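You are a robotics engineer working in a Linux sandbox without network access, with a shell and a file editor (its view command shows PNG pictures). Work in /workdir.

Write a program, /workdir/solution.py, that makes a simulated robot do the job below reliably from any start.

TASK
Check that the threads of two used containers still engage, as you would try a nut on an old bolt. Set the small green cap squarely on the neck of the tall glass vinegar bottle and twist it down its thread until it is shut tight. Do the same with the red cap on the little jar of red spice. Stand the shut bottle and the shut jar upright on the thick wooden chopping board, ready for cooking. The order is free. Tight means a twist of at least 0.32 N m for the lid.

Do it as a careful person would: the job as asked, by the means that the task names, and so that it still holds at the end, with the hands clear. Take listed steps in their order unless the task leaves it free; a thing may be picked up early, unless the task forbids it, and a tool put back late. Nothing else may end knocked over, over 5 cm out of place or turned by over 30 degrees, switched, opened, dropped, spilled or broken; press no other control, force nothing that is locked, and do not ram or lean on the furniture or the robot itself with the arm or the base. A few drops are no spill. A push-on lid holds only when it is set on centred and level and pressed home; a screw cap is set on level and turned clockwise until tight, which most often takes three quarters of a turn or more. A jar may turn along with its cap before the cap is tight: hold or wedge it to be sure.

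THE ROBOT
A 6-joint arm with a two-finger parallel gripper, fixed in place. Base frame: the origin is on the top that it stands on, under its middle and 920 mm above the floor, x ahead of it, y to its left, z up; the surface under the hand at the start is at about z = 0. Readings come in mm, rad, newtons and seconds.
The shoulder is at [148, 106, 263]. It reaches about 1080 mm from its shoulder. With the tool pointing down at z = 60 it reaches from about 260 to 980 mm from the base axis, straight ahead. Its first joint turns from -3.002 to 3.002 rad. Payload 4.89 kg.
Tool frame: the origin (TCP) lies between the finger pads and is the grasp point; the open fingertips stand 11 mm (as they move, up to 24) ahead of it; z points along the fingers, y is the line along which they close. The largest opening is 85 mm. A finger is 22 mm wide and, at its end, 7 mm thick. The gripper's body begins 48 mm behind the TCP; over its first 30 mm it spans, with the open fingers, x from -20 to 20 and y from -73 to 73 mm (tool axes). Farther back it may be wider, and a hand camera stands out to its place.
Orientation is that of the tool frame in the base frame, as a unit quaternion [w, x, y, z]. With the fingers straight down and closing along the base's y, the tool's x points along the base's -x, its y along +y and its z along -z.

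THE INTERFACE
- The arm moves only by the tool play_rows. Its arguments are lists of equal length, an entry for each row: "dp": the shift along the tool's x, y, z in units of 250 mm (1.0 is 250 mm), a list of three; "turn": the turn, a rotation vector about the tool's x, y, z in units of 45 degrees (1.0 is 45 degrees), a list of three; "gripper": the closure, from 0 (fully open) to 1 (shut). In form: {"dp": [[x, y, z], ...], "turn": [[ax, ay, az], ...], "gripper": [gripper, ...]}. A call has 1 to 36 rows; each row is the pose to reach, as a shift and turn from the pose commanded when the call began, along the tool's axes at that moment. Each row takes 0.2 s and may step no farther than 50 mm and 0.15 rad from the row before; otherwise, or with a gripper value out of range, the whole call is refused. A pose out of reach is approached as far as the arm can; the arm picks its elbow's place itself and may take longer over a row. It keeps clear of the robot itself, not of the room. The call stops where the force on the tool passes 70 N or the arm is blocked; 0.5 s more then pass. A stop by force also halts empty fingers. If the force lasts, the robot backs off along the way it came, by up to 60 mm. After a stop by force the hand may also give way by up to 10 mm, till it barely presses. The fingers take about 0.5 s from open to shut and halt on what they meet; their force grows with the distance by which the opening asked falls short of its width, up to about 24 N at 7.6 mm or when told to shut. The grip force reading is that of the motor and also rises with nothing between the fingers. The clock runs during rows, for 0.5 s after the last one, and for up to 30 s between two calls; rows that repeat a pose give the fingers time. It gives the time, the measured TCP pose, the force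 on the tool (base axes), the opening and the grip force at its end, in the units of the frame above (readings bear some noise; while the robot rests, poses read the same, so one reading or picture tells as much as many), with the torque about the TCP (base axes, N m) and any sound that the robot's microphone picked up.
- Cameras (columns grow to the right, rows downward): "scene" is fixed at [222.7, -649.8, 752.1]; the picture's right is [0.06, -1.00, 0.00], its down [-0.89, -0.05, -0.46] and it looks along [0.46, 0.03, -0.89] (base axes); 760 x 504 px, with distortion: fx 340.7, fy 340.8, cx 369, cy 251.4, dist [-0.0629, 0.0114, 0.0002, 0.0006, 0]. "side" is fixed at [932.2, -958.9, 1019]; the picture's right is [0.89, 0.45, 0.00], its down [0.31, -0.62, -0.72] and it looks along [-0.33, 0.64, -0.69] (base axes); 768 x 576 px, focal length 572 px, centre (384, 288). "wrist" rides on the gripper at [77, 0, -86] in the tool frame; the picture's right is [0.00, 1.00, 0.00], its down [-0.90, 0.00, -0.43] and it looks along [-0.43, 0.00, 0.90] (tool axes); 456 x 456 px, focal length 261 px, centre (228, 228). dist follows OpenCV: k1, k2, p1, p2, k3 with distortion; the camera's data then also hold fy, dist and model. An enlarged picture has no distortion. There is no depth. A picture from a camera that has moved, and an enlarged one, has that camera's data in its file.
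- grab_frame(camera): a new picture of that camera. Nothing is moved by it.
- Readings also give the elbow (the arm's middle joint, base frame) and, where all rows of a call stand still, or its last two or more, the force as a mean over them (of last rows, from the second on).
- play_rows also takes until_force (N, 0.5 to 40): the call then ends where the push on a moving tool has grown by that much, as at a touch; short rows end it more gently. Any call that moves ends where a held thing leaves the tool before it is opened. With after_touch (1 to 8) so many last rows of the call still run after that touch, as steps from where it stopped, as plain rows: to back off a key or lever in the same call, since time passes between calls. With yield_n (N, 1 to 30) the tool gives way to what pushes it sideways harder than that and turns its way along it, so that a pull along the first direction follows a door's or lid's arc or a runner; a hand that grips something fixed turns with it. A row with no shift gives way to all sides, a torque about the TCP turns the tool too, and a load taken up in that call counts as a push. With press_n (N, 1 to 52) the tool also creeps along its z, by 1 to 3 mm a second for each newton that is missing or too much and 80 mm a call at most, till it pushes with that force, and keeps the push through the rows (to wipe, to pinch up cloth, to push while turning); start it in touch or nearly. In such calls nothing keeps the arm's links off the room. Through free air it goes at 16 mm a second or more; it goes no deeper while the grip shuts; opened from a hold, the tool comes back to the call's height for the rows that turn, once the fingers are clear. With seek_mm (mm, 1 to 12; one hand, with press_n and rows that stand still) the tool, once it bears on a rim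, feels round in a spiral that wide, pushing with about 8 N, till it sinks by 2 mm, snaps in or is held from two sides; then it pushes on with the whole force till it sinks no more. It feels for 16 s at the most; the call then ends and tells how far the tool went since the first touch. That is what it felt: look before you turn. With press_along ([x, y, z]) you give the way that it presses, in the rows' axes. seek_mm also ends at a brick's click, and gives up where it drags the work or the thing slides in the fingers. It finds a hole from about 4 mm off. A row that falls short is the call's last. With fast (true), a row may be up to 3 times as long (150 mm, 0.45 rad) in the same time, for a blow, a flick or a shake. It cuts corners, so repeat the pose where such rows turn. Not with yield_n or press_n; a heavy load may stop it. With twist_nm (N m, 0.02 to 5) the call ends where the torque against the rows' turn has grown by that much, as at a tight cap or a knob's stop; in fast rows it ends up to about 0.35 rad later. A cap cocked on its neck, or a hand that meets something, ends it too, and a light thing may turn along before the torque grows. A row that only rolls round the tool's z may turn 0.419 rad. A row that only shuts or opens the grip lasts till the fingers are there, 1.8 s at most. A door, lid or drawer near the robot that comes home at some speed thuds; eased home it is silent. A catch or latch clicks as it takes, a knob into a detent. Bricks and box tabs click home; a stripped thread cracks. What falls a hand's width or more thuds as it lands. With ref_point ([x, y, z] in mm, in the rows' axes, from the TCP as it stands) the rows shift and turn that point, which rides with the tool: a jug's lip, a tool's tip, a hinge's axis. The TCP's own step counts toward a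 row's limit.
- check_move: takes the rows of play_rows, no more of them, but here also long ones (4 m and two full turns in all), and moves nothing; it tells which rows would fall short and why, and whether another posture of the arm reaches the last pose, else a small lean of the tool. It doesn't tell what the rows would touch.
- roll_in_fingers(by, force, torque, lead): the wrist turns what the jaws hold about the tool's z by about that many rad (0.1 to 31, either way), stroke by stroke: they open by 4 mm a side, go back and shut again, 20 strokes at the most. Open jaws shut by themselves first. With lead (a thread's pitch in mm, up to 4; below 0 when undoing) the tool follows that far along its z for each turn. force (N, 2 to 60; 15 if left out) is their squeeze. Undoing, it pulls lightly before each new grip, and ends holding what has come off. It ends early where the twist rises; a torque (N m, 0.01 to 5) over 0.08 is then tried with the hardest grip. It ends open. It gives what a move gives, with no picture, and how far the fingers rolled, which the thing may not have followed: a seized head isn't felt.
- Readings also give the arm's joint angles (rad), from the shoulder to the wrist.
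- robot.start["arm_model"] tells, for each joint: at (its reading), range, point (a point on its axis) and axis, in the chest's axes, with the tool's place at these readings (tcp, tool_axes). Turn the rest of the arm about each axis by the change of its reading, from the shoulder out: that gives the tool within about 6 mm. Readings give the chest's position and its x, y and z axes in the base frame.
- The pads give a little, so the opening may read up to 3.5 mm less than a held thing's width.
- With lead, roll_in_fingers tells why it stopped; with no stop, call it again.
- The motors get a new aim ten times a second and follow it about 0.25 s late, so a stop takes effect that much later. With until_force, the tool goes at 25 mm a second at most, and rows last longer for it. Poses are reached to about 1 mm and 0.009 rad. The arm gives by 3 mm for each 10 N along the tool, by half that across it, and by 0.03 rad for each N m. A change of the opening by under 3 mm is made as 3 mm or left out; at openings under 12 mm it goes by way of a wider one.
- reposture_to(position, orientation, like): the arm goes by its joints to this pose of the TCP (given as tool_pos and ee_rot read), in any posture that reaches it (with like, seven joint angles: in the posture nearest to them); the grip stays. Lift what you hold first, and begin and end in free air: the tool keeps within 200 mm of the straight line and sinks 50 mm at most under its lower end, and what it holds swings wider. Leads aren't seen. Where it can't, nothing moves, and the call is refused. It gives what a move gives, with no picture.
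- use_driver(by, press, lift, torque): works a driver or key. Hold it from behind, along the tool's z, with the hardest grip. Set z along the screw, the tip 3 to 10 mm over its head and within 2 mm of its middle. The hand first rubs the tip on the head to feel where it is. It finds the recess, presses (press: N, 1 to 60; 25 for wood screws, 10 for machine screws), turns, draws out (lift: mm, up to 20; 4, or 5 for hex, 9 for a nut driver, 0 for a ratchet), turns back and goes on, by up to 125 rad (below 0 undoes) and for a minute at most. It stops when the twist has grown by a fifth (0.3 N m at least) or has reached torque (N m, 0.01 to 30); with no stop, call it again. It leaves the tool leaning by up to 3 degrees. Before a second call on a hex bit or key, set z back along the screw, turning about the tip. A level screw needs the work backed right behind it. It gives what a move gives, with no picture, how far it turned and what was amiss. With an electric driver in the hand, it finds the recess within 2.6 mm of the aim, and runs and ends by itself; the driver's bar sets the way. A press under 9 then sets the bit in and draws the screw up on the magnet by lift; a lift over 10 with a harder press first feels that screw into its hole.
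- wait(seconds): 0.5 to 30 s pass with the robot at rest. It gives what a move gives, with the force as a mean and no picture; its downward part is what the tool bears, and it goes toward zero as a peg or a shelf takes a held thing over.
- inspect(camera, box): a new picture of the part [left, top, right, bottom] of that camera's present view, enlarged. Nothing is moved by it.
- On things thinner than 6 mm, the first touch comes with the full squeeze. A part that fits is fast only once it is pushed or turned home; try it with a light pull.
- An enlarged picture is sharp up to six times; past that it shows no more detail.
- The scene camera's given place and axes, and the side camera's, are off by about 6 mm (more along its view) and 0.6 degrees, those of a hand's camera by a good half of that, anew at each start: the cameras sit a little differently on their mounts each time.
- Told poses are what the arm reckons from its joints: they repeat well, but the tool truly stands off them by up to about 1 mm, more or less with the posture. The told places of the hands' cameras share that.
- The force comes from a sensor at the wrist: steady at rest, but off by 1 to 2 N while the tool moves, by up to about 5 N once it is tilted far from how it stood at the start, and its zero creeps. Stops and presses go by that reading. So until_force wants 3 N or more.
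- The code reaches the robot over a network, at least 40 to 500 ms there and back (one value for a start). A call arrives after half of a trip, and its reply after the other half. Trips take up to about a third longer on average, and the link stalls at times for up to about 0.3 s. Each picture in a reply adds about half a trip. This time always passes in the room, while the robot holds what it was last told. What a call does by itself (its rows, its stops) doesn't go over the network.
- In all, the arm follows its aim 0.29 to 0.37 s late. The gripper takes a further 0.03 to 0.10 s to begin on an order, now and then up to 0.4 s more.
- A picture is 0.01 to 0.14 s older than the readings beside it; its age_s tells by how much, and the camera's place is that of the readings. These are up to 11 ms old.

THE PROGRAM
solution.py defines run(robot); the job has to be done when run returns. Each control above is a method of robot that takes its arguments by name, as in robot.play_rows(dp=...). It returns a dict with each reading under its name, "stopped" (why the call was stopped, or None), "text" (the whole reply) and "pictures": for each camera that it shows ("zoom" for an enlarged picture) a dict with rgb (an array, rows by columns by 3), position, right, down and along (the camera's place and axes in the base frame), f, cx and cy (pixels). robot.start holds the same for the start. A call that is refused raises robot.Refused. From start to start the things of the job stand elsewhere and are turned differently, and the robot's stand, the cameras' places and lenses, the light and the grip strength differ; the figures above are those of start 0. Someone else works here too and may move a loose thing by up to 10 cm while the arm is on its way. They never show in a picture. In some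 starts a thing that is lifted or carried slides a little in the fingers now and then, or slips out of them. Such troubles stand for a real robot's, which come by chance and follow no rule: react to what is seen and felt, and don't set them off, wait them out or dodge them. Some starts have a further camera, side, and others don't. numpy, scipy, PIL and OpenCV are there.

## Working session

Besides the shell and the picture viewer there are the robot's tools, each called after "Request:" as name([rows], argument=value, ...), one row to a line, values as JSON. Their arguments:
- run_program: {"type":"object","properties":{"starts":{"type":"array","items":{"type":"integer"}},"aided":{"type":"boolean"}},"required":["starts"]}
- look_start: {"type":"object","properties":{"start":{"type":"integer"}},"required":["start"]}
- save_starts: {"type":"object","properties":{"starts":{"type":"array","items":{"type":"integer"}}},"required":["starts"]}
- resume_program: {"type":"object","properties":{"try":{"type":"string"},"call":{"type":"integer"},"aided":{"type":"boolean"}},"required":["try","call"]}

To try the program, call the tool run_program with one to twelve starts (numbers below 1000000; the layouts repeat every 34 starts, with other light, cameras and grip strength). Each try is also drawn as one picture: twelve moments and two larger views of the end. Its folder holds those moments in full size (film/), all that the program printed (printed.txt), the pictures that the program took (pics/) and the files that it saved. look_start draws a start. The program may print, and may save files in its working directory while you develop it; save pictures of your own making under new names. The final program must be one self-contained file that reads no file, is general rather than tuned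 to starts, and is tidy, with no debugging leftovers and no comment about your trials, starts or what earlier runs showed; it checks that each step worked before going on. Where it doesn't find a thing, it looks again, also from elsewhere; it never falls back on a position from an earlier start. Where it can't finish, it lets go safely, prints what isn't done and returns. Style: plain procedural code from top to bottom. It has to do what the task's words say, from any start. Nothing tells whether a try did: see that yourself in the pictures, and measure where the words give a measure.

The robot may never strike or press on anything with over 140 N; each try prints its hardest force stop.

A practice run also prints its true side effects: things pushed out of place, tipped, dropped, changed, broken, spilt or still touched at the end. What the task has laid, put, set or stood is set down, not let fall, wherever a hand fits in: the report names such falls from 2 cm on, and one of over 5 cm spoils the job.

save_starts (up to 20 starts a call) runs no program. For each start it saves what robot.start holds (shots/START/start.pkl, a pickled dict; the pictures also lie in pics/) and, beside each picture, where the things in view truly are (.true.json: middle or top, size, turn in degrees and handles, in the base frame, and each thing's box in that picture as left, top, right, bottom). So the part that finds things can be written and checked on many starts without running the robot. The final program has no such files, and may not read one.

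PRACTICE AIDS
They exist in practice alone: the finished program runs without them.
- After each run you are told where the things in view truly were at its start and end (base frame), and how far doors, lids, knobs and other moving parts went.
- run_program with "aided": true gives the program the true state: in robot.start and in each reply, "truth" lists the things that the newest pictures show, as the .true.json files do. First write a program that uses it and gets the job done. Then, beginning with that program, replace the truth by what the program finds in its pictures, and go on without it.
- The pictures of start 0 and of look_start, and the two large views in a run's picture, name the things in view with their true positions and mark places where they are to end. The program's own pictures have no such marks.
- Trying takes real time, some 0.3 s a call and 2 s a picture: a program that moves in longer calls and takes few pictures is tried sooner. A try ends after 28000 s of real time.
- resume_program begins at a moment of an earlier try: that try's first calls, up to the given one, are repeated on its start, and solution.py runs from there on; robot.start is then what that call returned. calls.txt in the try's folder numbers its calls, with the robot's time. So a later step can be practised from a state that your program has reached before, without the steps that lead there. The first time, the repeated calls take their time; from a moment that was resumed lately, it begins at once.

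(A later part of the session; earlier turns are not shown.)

View /workdir/v/scene0.jpg

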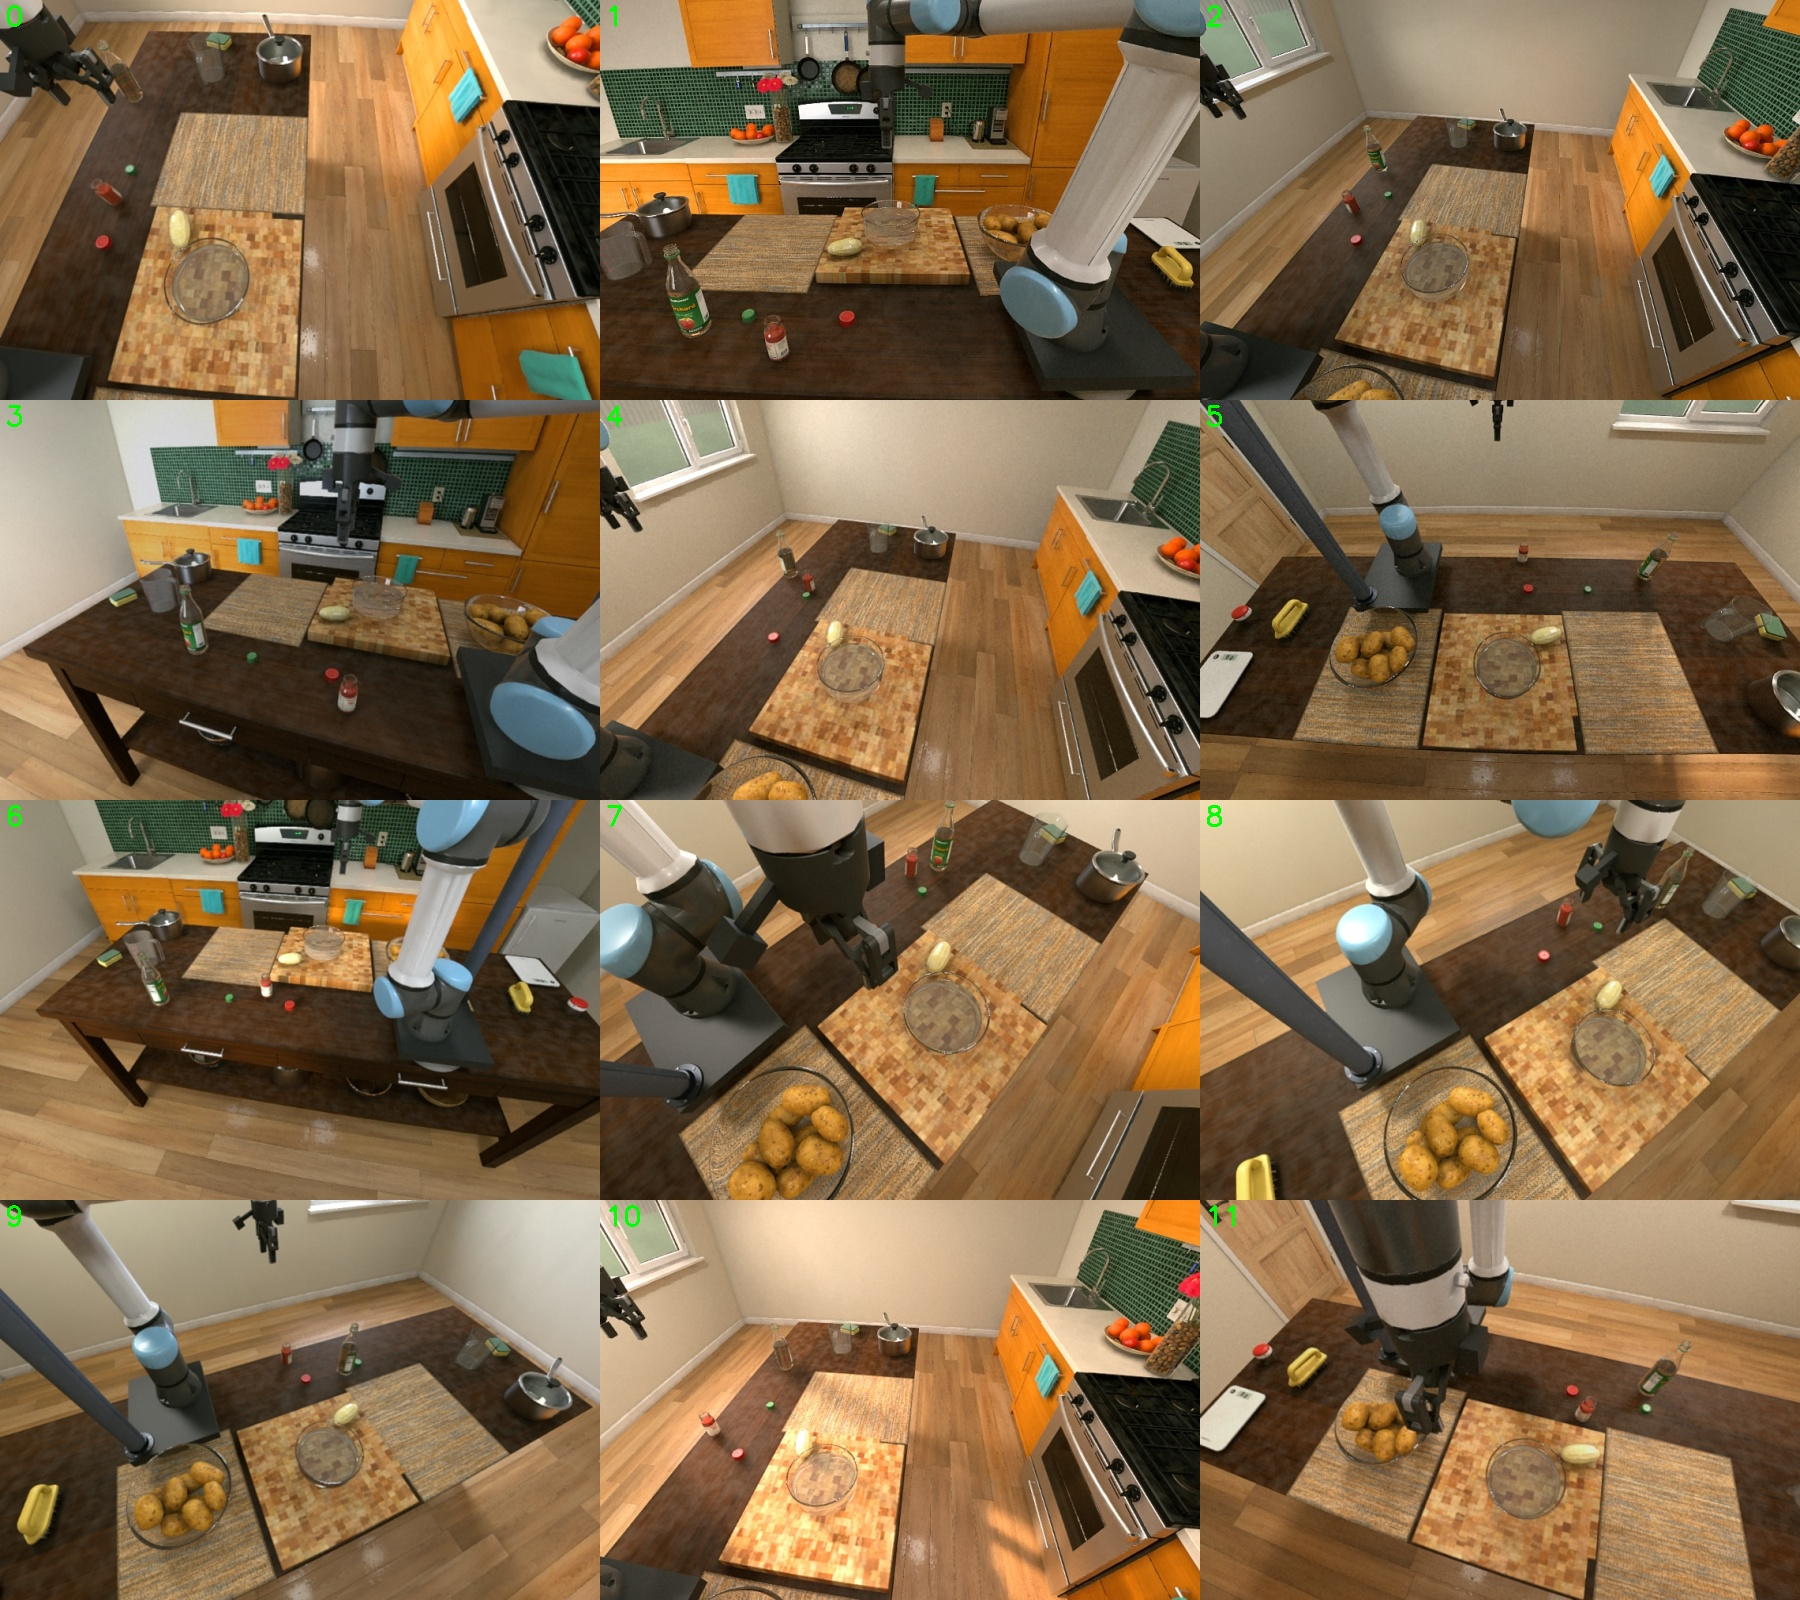

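View /workdir/v/side0.jpg

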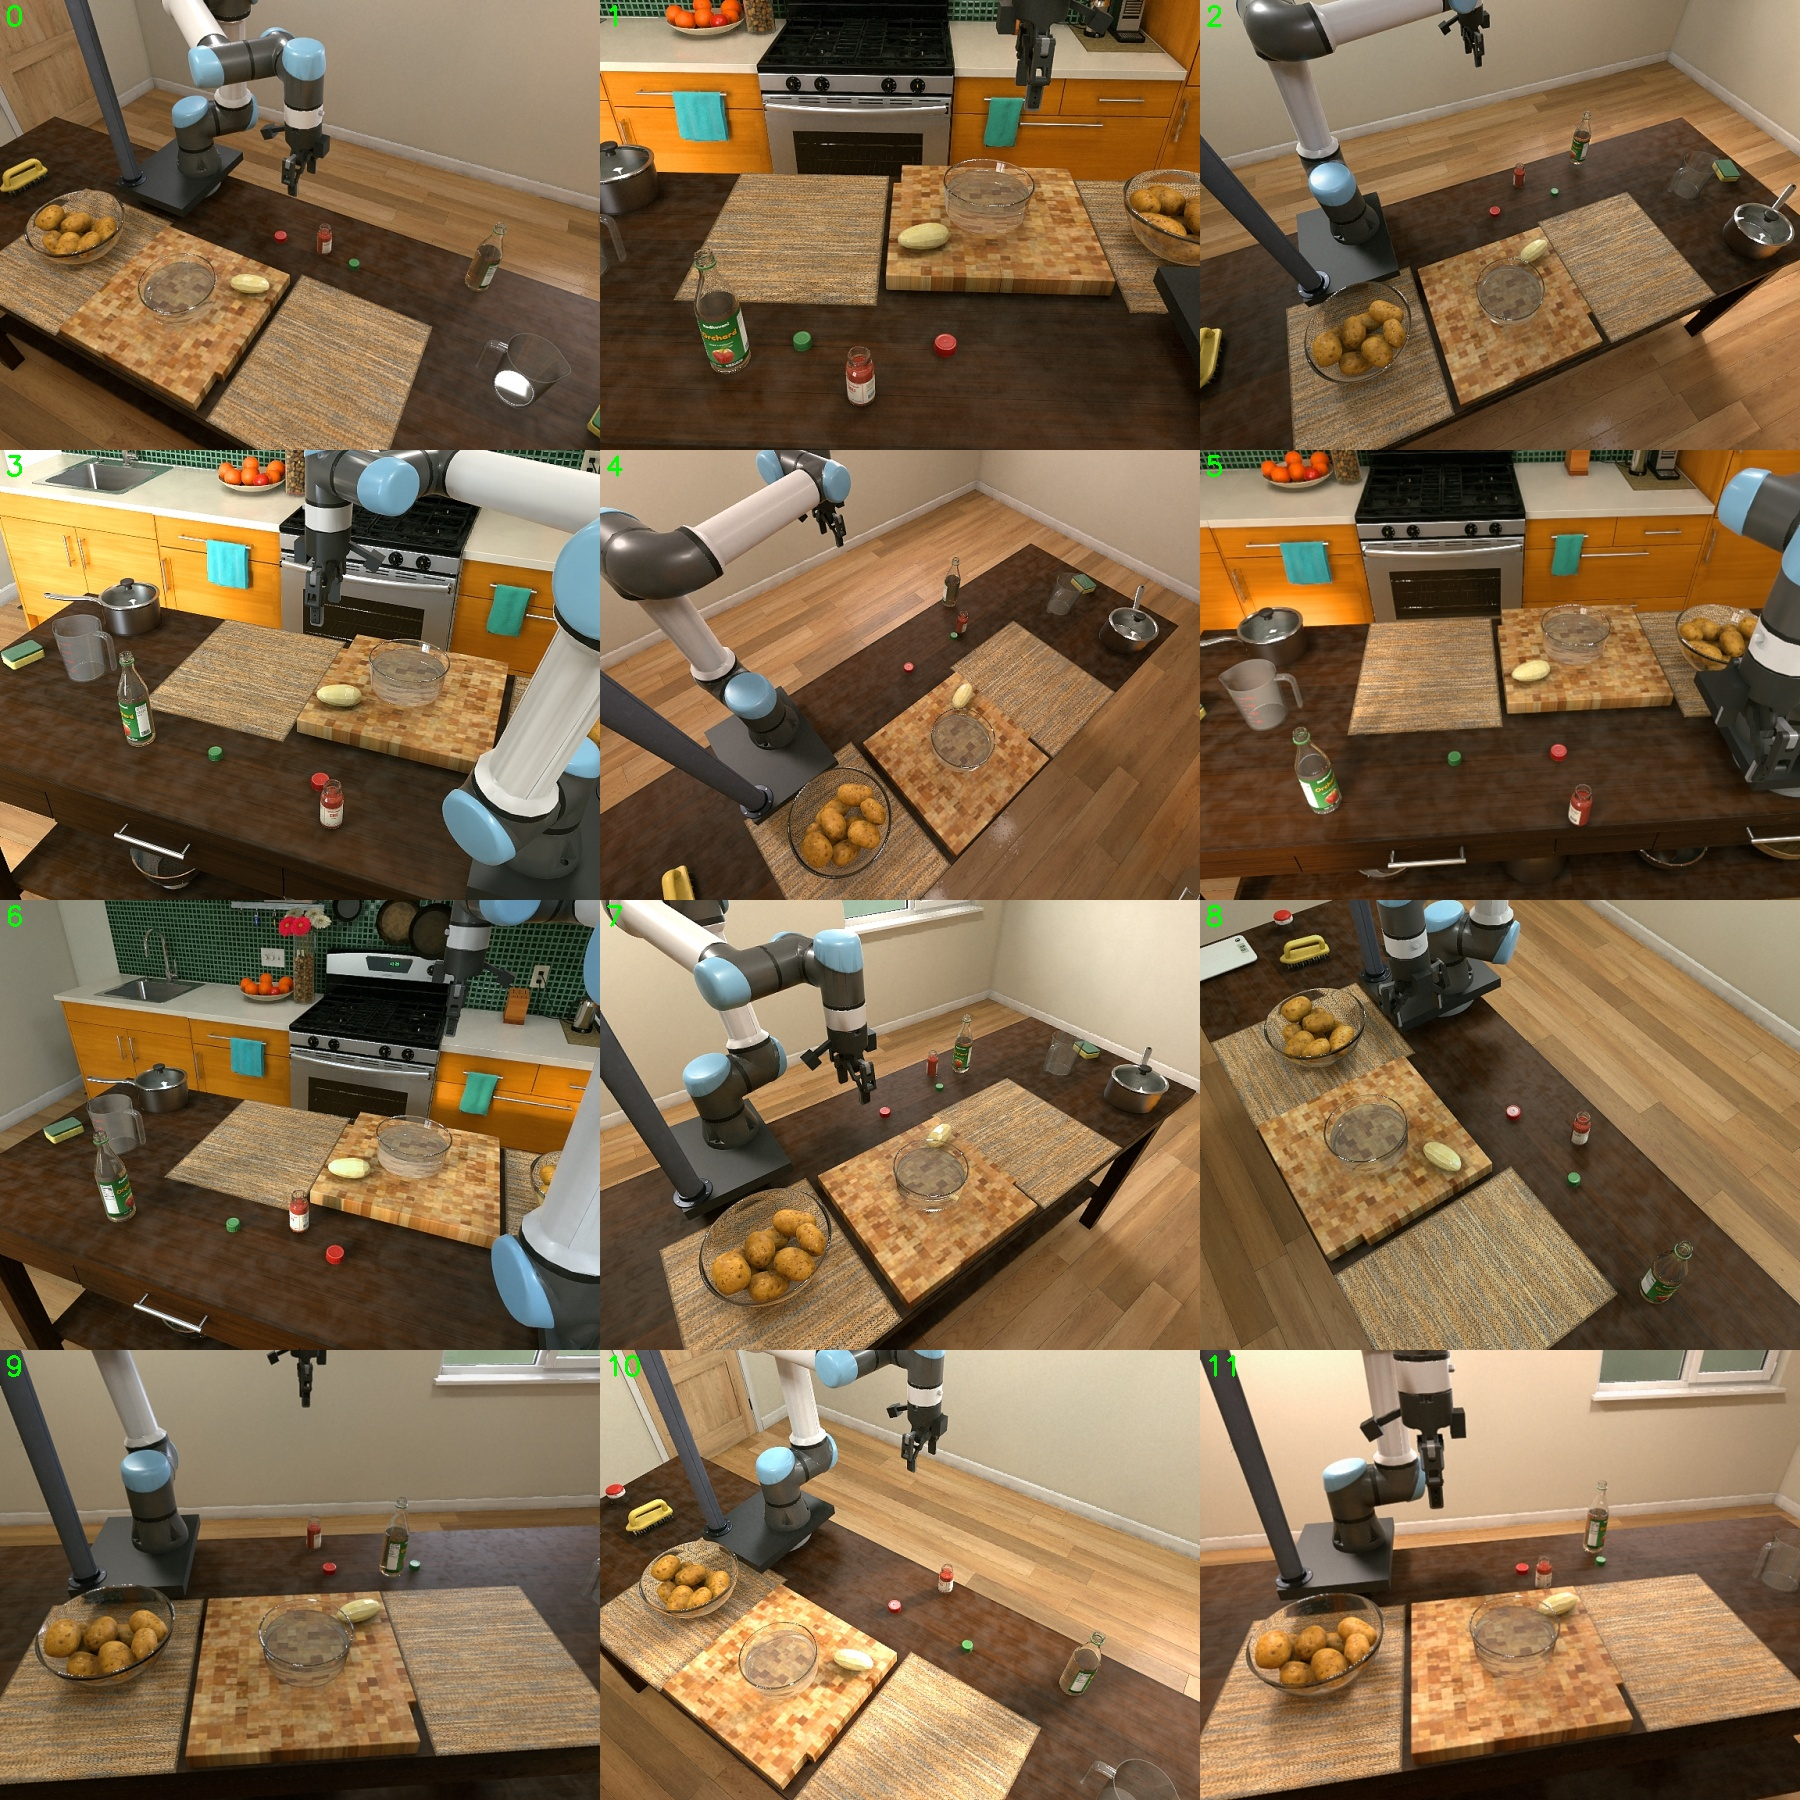

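```bash
cd /workdir; cat > lib0.py <<'E'
import numpy as np, cv2, pickle, time
from scipy.spatial.transform import Rotation as Rot
np.set_printoptions(precision=2, suppress=True, linewidth=200)
S = {}
def note(r):
    S['r'] = r
    return r
def pose(r=None):
    r = r or S['r']
    w,x,y,z = r['ee_rot']
    return np.array(r['tool_pos'],float), Rot.from_quat([x,y,z,w]).as_matrix()
DOWN = np.diag([-1.,1,-1])
def orient(yaw=0., pitch=0.):
    return Rot.from_euler('z',yaw).as_matrix() @ Rot.from_euler('y',-pitch).as_matrix() @ DOWN
def show(tag, r=None):
    r = r or S['r']
    p,R = pose(r)
    print(tag, 't',r['time_s'],'p',p,'yaw %.3f'%np.arctan2(-R[0,1],R[1,1]),'z',R[:,2],'F',r['ft_force'],'M',r['moment'],'gap',r['finger_gap'],'gf',r['grip_force'],'stop',r['stopped'], list(r.get('pictures',{})))
    known=('time_s','tool_pos','ee_rot','ft_force','moment','finger_gap','grip_force','joint angles','elbow','chest')
    extra=[l for l in r['text'].split('\n') if not l.startswith(known)]
    if extra: print('      >>',' | '.join(extra)[:600])
def move(robot, p, R=None, g=None, step=40., astep=0.13, hold=0, **kw):
    p0,R0 = pose()
    if R is None: R=R0
    if g is None: g=S.get('g',0.)
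    S['g']=g
    d = R0.T@(np.array(p,float)-p0); rv = Rot.from_matrix(R0.T@R).as_rotvec()
    n = int(max(1,np.ceil(np.linalg.norm(d)/step),np.ceil(np.linalg.norm(rv)/astep)))
    if n+hold>36:
        f=30/n
        move(robot,p0+R0@d*f,R0@Rot.from_rotvec(rv*f).as_matrix(),g,step,astep,0,**kw)
        return move(robot,p,R,g,step,astep,hold,**kw)
    fs=[(i+1)/n for i in range(n)]+[1]*hold
    return note(robot.play_rows(dp=[list(d*f/250) for f in fs],turn=[list(rv*f/(np.pi/4)) for f in fs],gripper=[g]*len(fs),**kw))
def grip(robot,g,n=1):
    S['g']=g
    return note(robot.play_rows(dp=[[0,0,0]]*n,turn=[[0,0,0]]*n,gripper=[g]*n))
def roll(robot,a,step=0.2,dz=0,**kw):
    n=int(np.ceil(abs(a)/step))
    return note(robot.play_rows(dp=[[0,0,dz*(i+1)/n/250] for i in range(n)],turn=[[0,0,a*(i+1)/n/(np.pi/4)] for i in range(n)],gripper=[S['g']]*n,**kw))
def tr(r=None):
    r=r or S['r']
    return r.get('truth')
E
cat lib0.py > solution.py; cat >> solution.py <<'E'
def run(robot):
    note(robot.start); show('start'); print(tr())
    print([m for m in dir(robot) if not m.startswith('_')])
    r=move(robot,[530,-50,300],orient()); show('a'); print(r['text']); print(r.keys()); print(tr())
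    r=move(robot,[497,81,160],orient()); show('b')
    r=robot.grab_frame(camera='wrist'); print(r['text'], r.keys()); print(tr(r))
    r=robot.inspect(camera='wrist',box=[152,152,304,304]); print(r['text']); print({k:(v if k!='rgb' else v.shape) for k,v in r['pictures']['zoom'].items()})
    r=move(robot,[497,81,330],orient()); show('b')
    r=move(robot,[708,-61,300],orient()); show('c')
    r=robot.grab_frame(camera='wrist')
    r=robot.inspect(camera='wrist',box=[152,152,304,304])
    r=move(robot,[530,-50,330],orient()); show('c')
    r=move(robot,[450,-55,230],orient(0,np.radians(64.5))); show('d')
    r=robot.grab_frame(camera='wrist')
    r=move(robot,[450,-55,330],orient(0,0)); show('d')
    r=move(robot,[450,-55,330],orient(np.pi*0.9,0)); show('d');print(r['joint angles'])
    r=move(robot,[450,-55,330],orient(np.pi*1.1,0)); show('d');print(r['joint angles'])
E
```

```text
(no output)
```

Request:
run_program(starts=[9], aided=true)

```text
start 9: the program ran to its end; ended at 25 s after 14 calls; force stops 0; side effects: none; picture: runs/003_start9/film.png
truly, at the start (base frame, mm): vinegar bottle middle [708.0, -61.0, 117.0], turned 69.0 degrees; spice jar middle [497.0, 81.0, 50.0], turned 126.0 degrees; chopping board middle [422.0, -410.0, 20.0], turned 180.0 degrees
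truly, at the end (base frame, mm): vinegar bottle middle [708.0, -61.0, 117.0], turned 69.0 degrees; spice jar middle [497.0, 81.0, 50.0], turned 126.0 degrees; chopping board middle [422.0, -410.0, 20.0], turned 180.0 degrees; lid middle [530.0, -50.0, 9.0], turned 180.0 degrees; peeled potato middle [569.0, -290.0, 63.0], turned -161.0 degrees; glass water bowl middle [432.0, -410.0, 83.0], turned -180.0 degrees
.0, 18.0], 'yaw': 180.0, 'tilt': 0, 'foot_top_z': [0.0, 18.0]}, {'name': 'lid', 'centre': [780.0, -50.0, 9.0], 'size': [32.0, 32.0, 18.0], 'yaw': 180.0, 'tilt': 0, 'foot_top_z': [0.0, 18.0]}, {'name': 'peeled potato', 'centre': [569.0, -290.0, 63.0], 'size': [108.0, 54.0, 47.0], 'yaw': -161.0, 'tilt': 25, 'foot_top_z': [29.0, 96.0]}]
3.00 times; it has an f, cx and cy of its own
{'position': array([420.1,  81.6, 244.8]), 'right': array([-0.,  1., -0.]), 'down': array([0.9 , 0.  , 0.43]), 'along': array([ 0.43,  0.  , -0.9 ]), 'f': 781.9, 'cx': 228.0, 'cy': 228.0, 'age_s': 0.023, 'rgb': (456, 456, 3)}
b t 7.3 p [496.9  80.6 331.1] yaw -0.000 z [ 0.  0. -1.] F [0.7, -0.2, -0.6] M [0.04, 0.09, -0.01] gap 85.3 gf 0.1 stop None []
      >> joints allow a turn about the tool's z of: [3.142, -2.793]
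c t 9.7 p [708.6 -60.7 299. ] yaw -0.000 z [-0.  0. -1.] F [0.2, 0.0, 0.0] M [-0.01, 0.03, -0.01] gap 85.3 gf 0.0 stop None []
      >> joints allow a turn about the tool's z of: [3.316, -2.618]
c t 12.8 p [529.8 -49.8 330. ] yaw -0.000 z [ 0.  0. -1.] F [0.6, -0.7, 0.0] M [0.11, 0.1, 0.0] gap 85.3 gf 0.1 stop None []
      >> joints allow a turn about the tool's z of: [3.316, -2.618]
d t 15.2 p [470.6 -53.7 257.1] yaw 0.000 z [ 0.73 -0.   -0.68] F [1.6, -2.4, -0.6] M [0.23, 0.09, 0.21] gap 85.3 gf 0.0 stop None []
      >> out of reach, approached as far as the arm can: row 7 (row 7: the arm would meet the robot's body; short by 5.0 mm and 0.052 rad) | joints allow a turn about the tool's z of: [3.665, -2.443]
d t 18.1 p [449.9 -55.2 329.7] yaw 0.002 z [ 0.01 -0.   -1.  ] F [0.5, -0.5, 0.1] M [0.07, 0.08, 0.0] gap 85.3 gf 0.1 stop None []
      >> joints allow a turn about the tool's z of: [3.491, -2.443]
d t 23.3 p [450.  -55.1 329.7] yaw 2.576 z [-0.01  0.   -1.  ] F [0.9, -0.6, -0.4] M [0.08, 0.14, 0.01] gap 85.3 gf 0.1 stop None []
      >> out of reach, approached as far as the arm can: row 21 (row 21: joint 6 at its end (1 is at the shoulder); short by 1.0 mm and 0.122 rad) | joints allow a turn about the tool's z of: [6.109, 0.0]
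[-0.487, -0.251, 0.0, 2.086, 1.826, 1.573, -3.061]
d t 24.5 p [450.6 -54.  329.4] yaw 2.574 z [-0.01  0.   -1.  ] F [0.7, -0.4, -0.5] M [0.05, 0.09, 0.01] gap 85.3 gf 0.1 stop None []
      >> out of reach, approached as far as the arm can: row 1 (row 1: joint 6 at its end (1 is at the shoulder); short by 1.0 mm and 0.122 rad) | joints allow a turn about the tool's z of: [6.109, 0.0]
[-0.483, -0.251, 0.0, 2.086, 1.827, 1.573, -3.058]
```

```bash
cd /workdir; cut -c1-700 runs/003_start9/printed.txt | head -40; ls runs/003_start9 runs/003_start9/pics; cat runs/003_start9/calls.txt | cut -c1-200; python3 -c "
import cv2,glob,numpy as np
fs=sorted(f for f in glob.glob('runs/003_start9/pics/*.png'))
print(fs)
ims=[cv2.imread(f) for f in fs]; ims=[i for i in ims if i.shape[0]==456]
while len(ims)%3: ims.append(ims[0]*0)
cv2.imwrite('v/a.png',np.vstack([np.hstack(ims[i:i+3]) for i in range(0,len(ims),3)]))
"
```

```text
start t 0.0 p [471.1 161.7 427.1] yaw -0.000 z [ 0.  0. -1.] F [0.0, 0.0, 0.0] M [0.0, 0.0, 0.0] gap 85.3 gf 0.2 stop None ['scene', 'wrist', 'side']
[{'name': 'vinegar bottle', 'centre': [708.0, -61.0, 117.0], 'size': [66.0, 66.0, 233.0], 'yaw': 69.0, 'tilt': 0, 'foot_top_z': [0.0, 233.0]}, {'name': 'spice jar', 'centre': [497.0, 81.0, 50.0], 'size': [43.0, 43.0, 100.0], 'yaw': 126.0, 'tilt': 0, 'foot_top_z': [0.0, 100.0]}, {'name': 'chopping board', 'centre': [422.0, -410.0, 20.0], 'size': [440.0, 429.0, 40.0], 'yaw': 180.0, 'tilt': 0, 'foot_top_z': [0.0, 40.0]}]
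['Refused', 'start']
a t 2.2 p [529.4 -50.5 299.7] yaw -0.000 z [-0.  0. -1.] F [0.7, 0.0, -0.1] M [-0.01, 0.1, 0.0] gap 85.3 gf 0.0 stop None []
      >> joints allow a turn about the tool's z of: [3.316, -2.618]
time_s: 2.2
tool_pos: [529.4, -50.5, 299.7]
ee_rot: [-0.001, 0.0, 1.0, 0.002]
ft_force: [0.7, 0.0, -0.1]
moment: [-0.01, 0.1, 0.0]
finger_gap: 85.3
grip_force: 0.0
joint angles: [-0.396, -0.024, 0.0, 1.977, 1.95, 1.569, -0.396]
elbow: [53.0, 10.9, 688.1]
joints allow a turn about the tool's z of: [3.316, -2.618]
chest position: [0.1, -0.0, 263.0]
chest axes: [[1.0, -0.0001, 0.0], [0.0001, 1.0, 0.0], [0.0, 0.0, 1.0]]
dict_keys(['stopped', 'text', 'time_s', 'tool_pos', 'ee_rot', 'ft_force', 'moment', 'finger_gap', 'grip_force', 'joint angles', 'elbow', "joints allow a turn about the tool's z of", 'chest position', 'chest axes', 'truth', 'pictures'])
[{'name': 'vinegar bottle', 'centre': [708.0, -61.0, 117.0], 'size': [66.0, 66.0, 233.0], 'yaw': 69.0, 'tilt': 0, 'foot_top_z': [0.0, 233.0]}, {'name': 'spice jar', 'centre': [497.0, 81.0, 50.0], 'size': [43.0, 43.0, 100.0], 'yaw': 126.0, 'tilt': 0, 'foot_top_z': [0.0, 100.0]}, {'name': 'chopping board', 'centre': [422.0, -410.0, 20.0], 'size': [440.0, 429.0, 40.0], 'yaw': 180.0, 'tilt': 0, 'foot_top_z': [0.0, 40.0]}, {'name': 'lid', 'centre': [530.0, -50.0, 9.0], 'size': [39.0, 39.0, 18.0], 'yaw': 180.0, 'tilt': 0, 'foot_top_z': [0.0, 18.0]}, {'name': 'peeled potato', 'centre': [569.0, -290.0, 63.0], 'size': [108.0, 54.0, 47.0], 'yaw': -161.0, 'tilt': 25, 'foot_top_z': [29.0, 96.0]}, {'name
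b t 4.2 p [497.3  81.  159.4] yaw -0.000 z [ 0. -0. -1.] F [0.6, -0.8, 0.3] M [0.11, 0.09, -0.01] gap 85.3 gf 0.1 stop None []
      >> joints allow a turn about the tool's z of: [3.142, -2.793]
taken dict_keys(['stopped', 'text', 'taken', 'truth', 'pictures'])
[{'name': 'vinegar bottle', 'centre': [708.0, -61.0, 117.0], 'size': [66.0, 66.0, 233.0], 'yaw': 69.0, 'tilt': 0, 'foot_top_z': [0.0, 233.0]}, {'name': 'spice jar', 'centre': [497.0, 81.0, 50.0], 'size': [43.0, 43.0, 100.0], 'yaw': 126.0, 'tilt': 0, 'foot_top_z': [0.0, 100.0]}, {'name': 'chopping board', 'centre': [422.0, -410.0, 20.0], 'size': [440.0, 429.0, 40.0], 'yaw': 180.0, 'tilt': 0, 'foot_top_z': [0.0, 40.0]}, {'name': 'lid', 'centre': [530.0, -50.0, 9.0], 'size': [39.0, 39.0, 18.0], 'yaw': 180.0, 'tilt': 0, 'foot_top_z': [0.0, 18.0]}, {'name': 'lid', 'centre': [780.0, -50.0, 9.0], 'size': [32.0, 32.0, 18.0], 'yaw': 180.0, 'tilt': 0, 'foot_top_z': [0.0, 18.0]}, {'name': 'peeled potat
3.00 times; it has an f, cx and cy of its own
{'position': array([420.1,  81.6, 244.8]), 'right': array([-0.,  1., -0.]), 'down': array([0.9 , 0.  , 0.43]), 'along': array([ 0.43,  0.  , -0.9 ]), 'f': 781.9, 'cx': 228.0, 'cy': 228.0, 'age_s': 0.023, 'rgb': (456, 456, 3)}
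b t 7.3 p [496.9  80.6 331.1] yaw -0.000 z [ 0.  0. -1.] F [0.7, -0.2, -0.6] M [0.04, 0.09, -0.01] gap 85.3 gf 0.1 stop None []
      >> joints allow a turn about the tool's z of: [3.142, -2.793]
c t 9.7 p [708.6 -60.7 299. ] yaw -0.000 z [-0.  0. -1.] F [0.2, 0.0, 0.0] M [-0.01, 0.03, -0.01] gap 85.3 gf 0.0 stop None []
      >> joints allow a turn about the tool's z of: [3.316, -2.618]
c t 12.8 p [529.8 -49.8 330. ] yaw -0.000 z [ 0.  0. -1.] F [0.6, -0.7, 0.0] M [0.11, 0.1, 0.0] gap 85.3 gf 0.1 stop None []
      >> joints allow a turn about the tool's z of: [3.316, -2.618]
d t 15.2 p [470.6 -53.7 257.1] yaw 0.000 z [ 0.73 -0.   -0.68] F [1.6, -2.4, -0.6] M [0.23, 0.09, 0.21] gap 85.3 gf 0.0 stop None []
      >> out of reach, approached as far as the arm can: row 7 (row 7: the arm would meet the robot's body; short by 5.0 mm and 0.052 rad) | joints allow a turn about the tool's z of: [3.665, -2.443]
d t 18.1 p [449.9 -55.2 329.7] yaw 0.002 z [ 0.01 -0.   -1.  ] F [0.5, -0.5, 0.1] M [0.07, 0.08, 0.0] gap 85.3 gf 0.1 stop None []
      >> joints allow a turn about the tool's z of: [3.491, -2.443]
d t 23.3 p [450.  -55.1 329.7] yaw 2.576 z [-0.01  0.   -1.  ] F [0.9, -0.6, -0.4] M [0.08, 0.14, 0.01] gap 85.3 gf 0.1 stop None []
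      >> out of reach, approached as far as the arm can: row 21 (row 21: joint 6 at its end (1 is at the shoulder); short by 1.0 mm and 0.122 rad) | joints allow a turn about the tool's z of: [6.109, 0.0]
[-0.487, -0.251, 0.0, 2.086, 1.826, 1.573, -3.061]
d t 24.5 p [450.6 -54.  329.4] yaw 2.574 z [-0.01  0.   -1.  ] F [0.7, -0.4, -0.5] M [0.05, 0.09, 0.01] gap 85.3 gf 0.1 stop None []
      >> out of reach, approached as far as the arm can: row 1 (row 1: joint 6 at its end (1 is at the shoulder); short by 1.0 mm and 0.122 rad) | joints allow a turn about the tool's z of: [6.109, 0.0]
runs/003_start9:
calls.txt
film
film.png
pics
printed.txt
solution.py

runs/003_start9/pics:
000_scene.json
000_scene.png
000_side.json
000_side.png
000_wrist.json
000_wrist.png
003_wrist.json
003_wrist.png
004_zoom.json
004_zoom.png
008_wrist.json
008_wrist.png
009_zoom.json
009_zoom.png
013_wrist.json
013_wrist.png
1 2.2 s play_rows
2 4.2 s play_rows
3 4.7 s grab_frame
4 5.2 s inspect
5 7.3 s play_rows
6 9.7 s play_rows
7 10.1 s grab_frame
8 10.6 s inspect
9 12.8 s play_rows
10 15.2 s play_rows
11 15.6 s grab_frame
12 18.1 s play_rows
13 23.3 s play_rows
14 24.5 s play_rows
['runs/003_start9/pics/000_scene.png', 'runs/003_start9/pics/000_side.png', 'runs/003_start9/pics/000_wrist.png', 'runs/003_start9/pics/003_wrist.png', 'runs/003_start9/pics/004_zoom.png', 'runs/003_start9/pics/008_wrist.png', 'runs/003_start9/pics/009_zoom.png', 'runs/003_start9/pics/013_wrist.png']
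```

View /workdir/v/a.png

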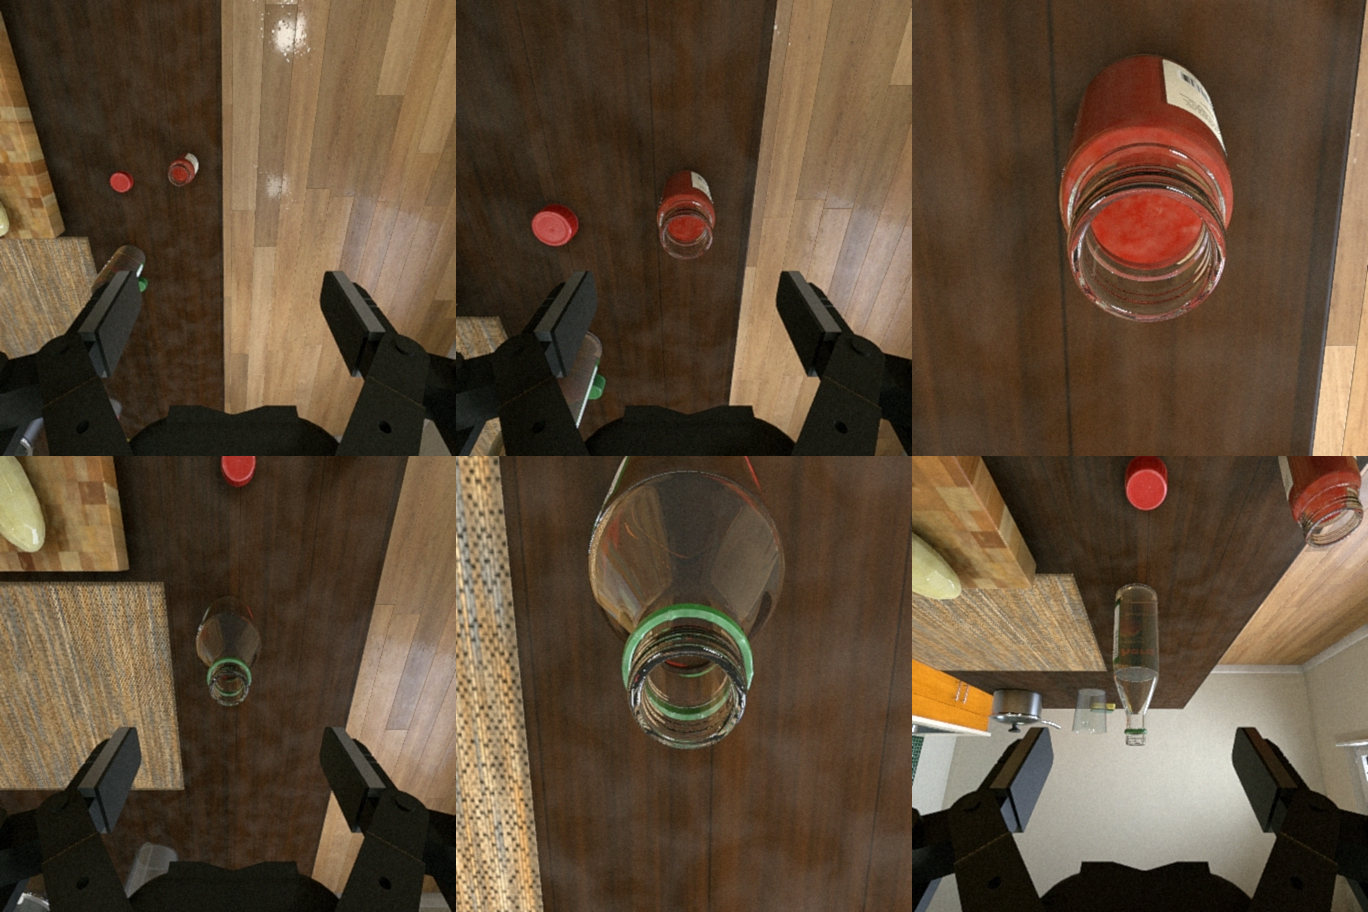

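```bash
cd /workdir; sed -i "s/known=('time_s'/known=('joints allow','time_s'/" lib0.py; cat >> lib0.py <<'E'
def near(name,xy,r=None):
    c=[t for t in (r or S['r'])['truth'] if t['name']==name]
    if not c: return None
    return min(c,key=lambda t:np.hypot(t['centre'][0]-xy[0],t['centre'][1]-xy[1]))
def tshow(xy,names=('spice jar','lid'),r=None):
    for n in names:
        t=near(n,xy,r)
        if t: print('        T',{k:v for k,v in t.items() if k not in('size',)})
E
cat lib0.py > solution.py; cat >> solution.py <<'E'
def run(robot):
    note(robot.start); show('start')
    move(robot,[450,-100,60],orient()); show('a')
    for g in (0,0.3,0.5,0.62,1.0):
        grip(robot,g)
        move(robot,[450,-100,32],orient())
        move(robot,[450,-100,0],orient(),step=2,until_force=4); show('touch %.2f'%g)
        move(robot,[450,-100,50],orient())
    grip(robot,0.25)
    move(robot,[530,-50,60],orient()); 
    move(robot,[530,-50,25],orient(),hold=1); show('at cap')
    grip(robot,1.); show('grip')
    move(robot,[530,-50,150],orient()); show('up')
    note(robot.wait(seconds=0.5)); show('w')
    robot.grab_frame(camera='wrist')
    move(robot,[497,81,135],orient(),hold=1); show('over'); tshow([497,81])
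    move(robot,[497,81,135],orient(),hold=1); show('over'); tshow([497,81])
    move(robot,[497,81,95],orient(),step=2,until_force=4); show('touch'); tshow([497,81])
    robot.inspect(camera='wrist',box=[128,200,328,400])
    note(robot.play_rows(dp=[[0,0,0]]*5,turn=[[0,0,0]]*5,gripper=[1]*5,press_n=10)); show('press');tshow([497,81])
    for i in range(5):
        roll(robot,0.55,step=0.1,press_n=15); show('roll');tshow([497,81])
    robot.inspect(camera='wrist',box=[128,200,328,400])
    for k in range(2):
        grip(robot,0.3); show('open')
        roll(robot,-5.0,step=0.4); show('back')
        grip(robot,1.); show('grip')
        for i in range(9):
            roll(robot,0.55,step=0.1,press_n=15+15*k); show('roll');tshow([497,81])
    grip(robot,0.0); show('open')
    move(robot,[497,81,200]); 
    robot.inspect(camera='wrist',box=[128,128,328,328])
E
```

```text
(no output)
```

Request:
run_program(starts=[9], aided=true)

```text
start 9: the program ran to its end; ended at 125 s after 66 calls; force stops 0; side effects: none; picture: runs/004_start9/film.png
truly, at the start (base frame, mm): vinegar bottle middle [708.0, -61.0, 117.0], turned 69.0 degrees; spice jar middle [497.0, 81.0, 50.0], turned 126.0 degrees; chopping board middle [422.0, -410.0, 20.0], turned 180.0 degrees
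truly, at the end (base frame, mm): vinegar bottle middle [708.0, -61.0, 117.0], turned 69.0 degrees; spice jar middle [502.0, 81.0, 50.0], turned 14.0 degrees; chopping board middle [422.0, -410.0, 20.0], turned 180.0 degrees; lid middle [502.0, 81.0, 95.0], turned -180.0 degrees; lid middle [780.0, -50.0, 9.0], turned 180.0 degrees; peeled potato middle [569.0, -290.0, 63.0], turned -161.0 degrees
, 'foot_top_z': [0.0, 100.0]}
        T {'name': 'lid', 'centre': [498.0, 79.0, 95.0], 'yaw': 9.0, 'tilt': 0, 'foot_top_z': [86.0, 104.0]}
roll t 109.3 p [500.1  79.8  95.8] yaw 0.108 z [ 0. -0. -1.] F [-1.7, 0.9, 31.6] M [-0.01, 0.21, 0.19] gap 38.5 gf 25.0 stop None []
        T {'name': 'spice jar', 'centre': [498.0, 80.0, 50.0], 'yaw': 172.0, 'tilt': 0, 'foot_top_z': [0.0, 100.0]}
        T {'name': 'lid', 'centre': [498.0, 80.0, 95.0], 'yaw': -22.0, 'tilt': 0, 'foot_top_z': [86.0, 104.0]}
roll t 111.5 p [500.3  79.7  95.6] yaw -0.443 z [ 0.01 -0.01 -1.  ] F [0.7, -3.4, 30.1] M [-0.01, 0.16, 0.15] gap 38.5 gf 24.8 stop None []
        T {'name': 'spice jar', 'centre': [499.0, 80.0, 50.0], 'yaw': 140.0, 'tilt': 0, 'foot_top_z': [0.0, 100.0]}
        T {'name': 'lid', 'centre': [499.0, 80.0, 95.0], 'yaw': -54.0, 'tilt': 0, 'foot_top_z': [86.0, 104.0]}
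roll t 113.8 p [500.5  79.6  95.6] yaw -0.993 z [ 0. -0. -1.] F [0.6, -1.1, 30.5] M [0.17, 0.23, 0.1] gap 38.5 gf 25.3 stop None []
        T {'name': 'spice jar', 'centre': [500.0, 81.0, 50.0], 'yaw': 109.0, 'tilt': 0, 'foot_top_z': [0.0, 100.0]}
        T {'name': 'lid', 'centre': [500.0, 81.0, 95.0], 'yaw': -85.0, 'tilt': 0, 'foot_top_z': [86.0, 104.0]}
roll t 116.0 p [499.7  79.6  95.4] yaw -1.545 z [ 0.   -0.01 -1.  ] F [-1.8, -2.1, 30.7] M [0.06, 0.15, 0.19] gap 38.5 gf 24.6 stop None []
        T {'name': 'spice jar', 'centre': [500.0, 81.0, 50.0], 'yaw': 77.0, 'tilt': 0, 'foot_top_z': [0.0, 100.0]}
        T {'name': 'lid', 'centre': [500.0, 81.0, 95.0], 'yaw': -117.0, 'tilt': 0, 'foot_top_z': [86.0, 104.0]}
roll t 118.1 p [499.7  79.6  95.4] yaw -2.094 z [ 0.01 -0.   -1.  ] F [1.1, -0.7, 28.6] M [0.1, 0.29, 0.12] gap 38.5 gf 24.4 stop None []
        T {'name': 'spice jar', 'centre': [501.0, 81.0, 50.0], 'yaw': 46.0, 'tilt': 0, 'foot_top_z': [0.0, 100.0]}
        T {'name': 'lid', 'centre': [501.0, 81.0, 95.0], 'yaw': -148.0, 'tilt': 0, 'foot_top_z': [86.0, 104.0]}
roll t 120.3 p [500.4  80.6  95.5] yaw -2.646 z [ 0.01 -0.   -1.  ] F [0.0, 0.3, 29.9] M [0.14, 0.05, 0.1] gap 38.5 gf 24.8 stop None []
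        T {'name': 'spice jar', 'centre': [502.0, 81.0, 50.0], 'yaw': 14.0, 'tilt': 0, 'foot_top_z': [0.0, 100.0]}
        T {'name': 'lid', 'centre': [502.0, 81.0, 95.0], 'yaw': -180.0, 'tilt': 0, 'foot_top_z': [86.0, 104.0]}
open t 122.7 p [500.4  80.7  95.2] yaw -2.649 z [ 0.01  0.   -1.  ] F [0.4, -0.8, -1.0] M [0.11, 0.05, 0.01] gap 84.8 gf 0.0 stop None []
      >> mean force: [0.08, -1.0, -0.45]
```

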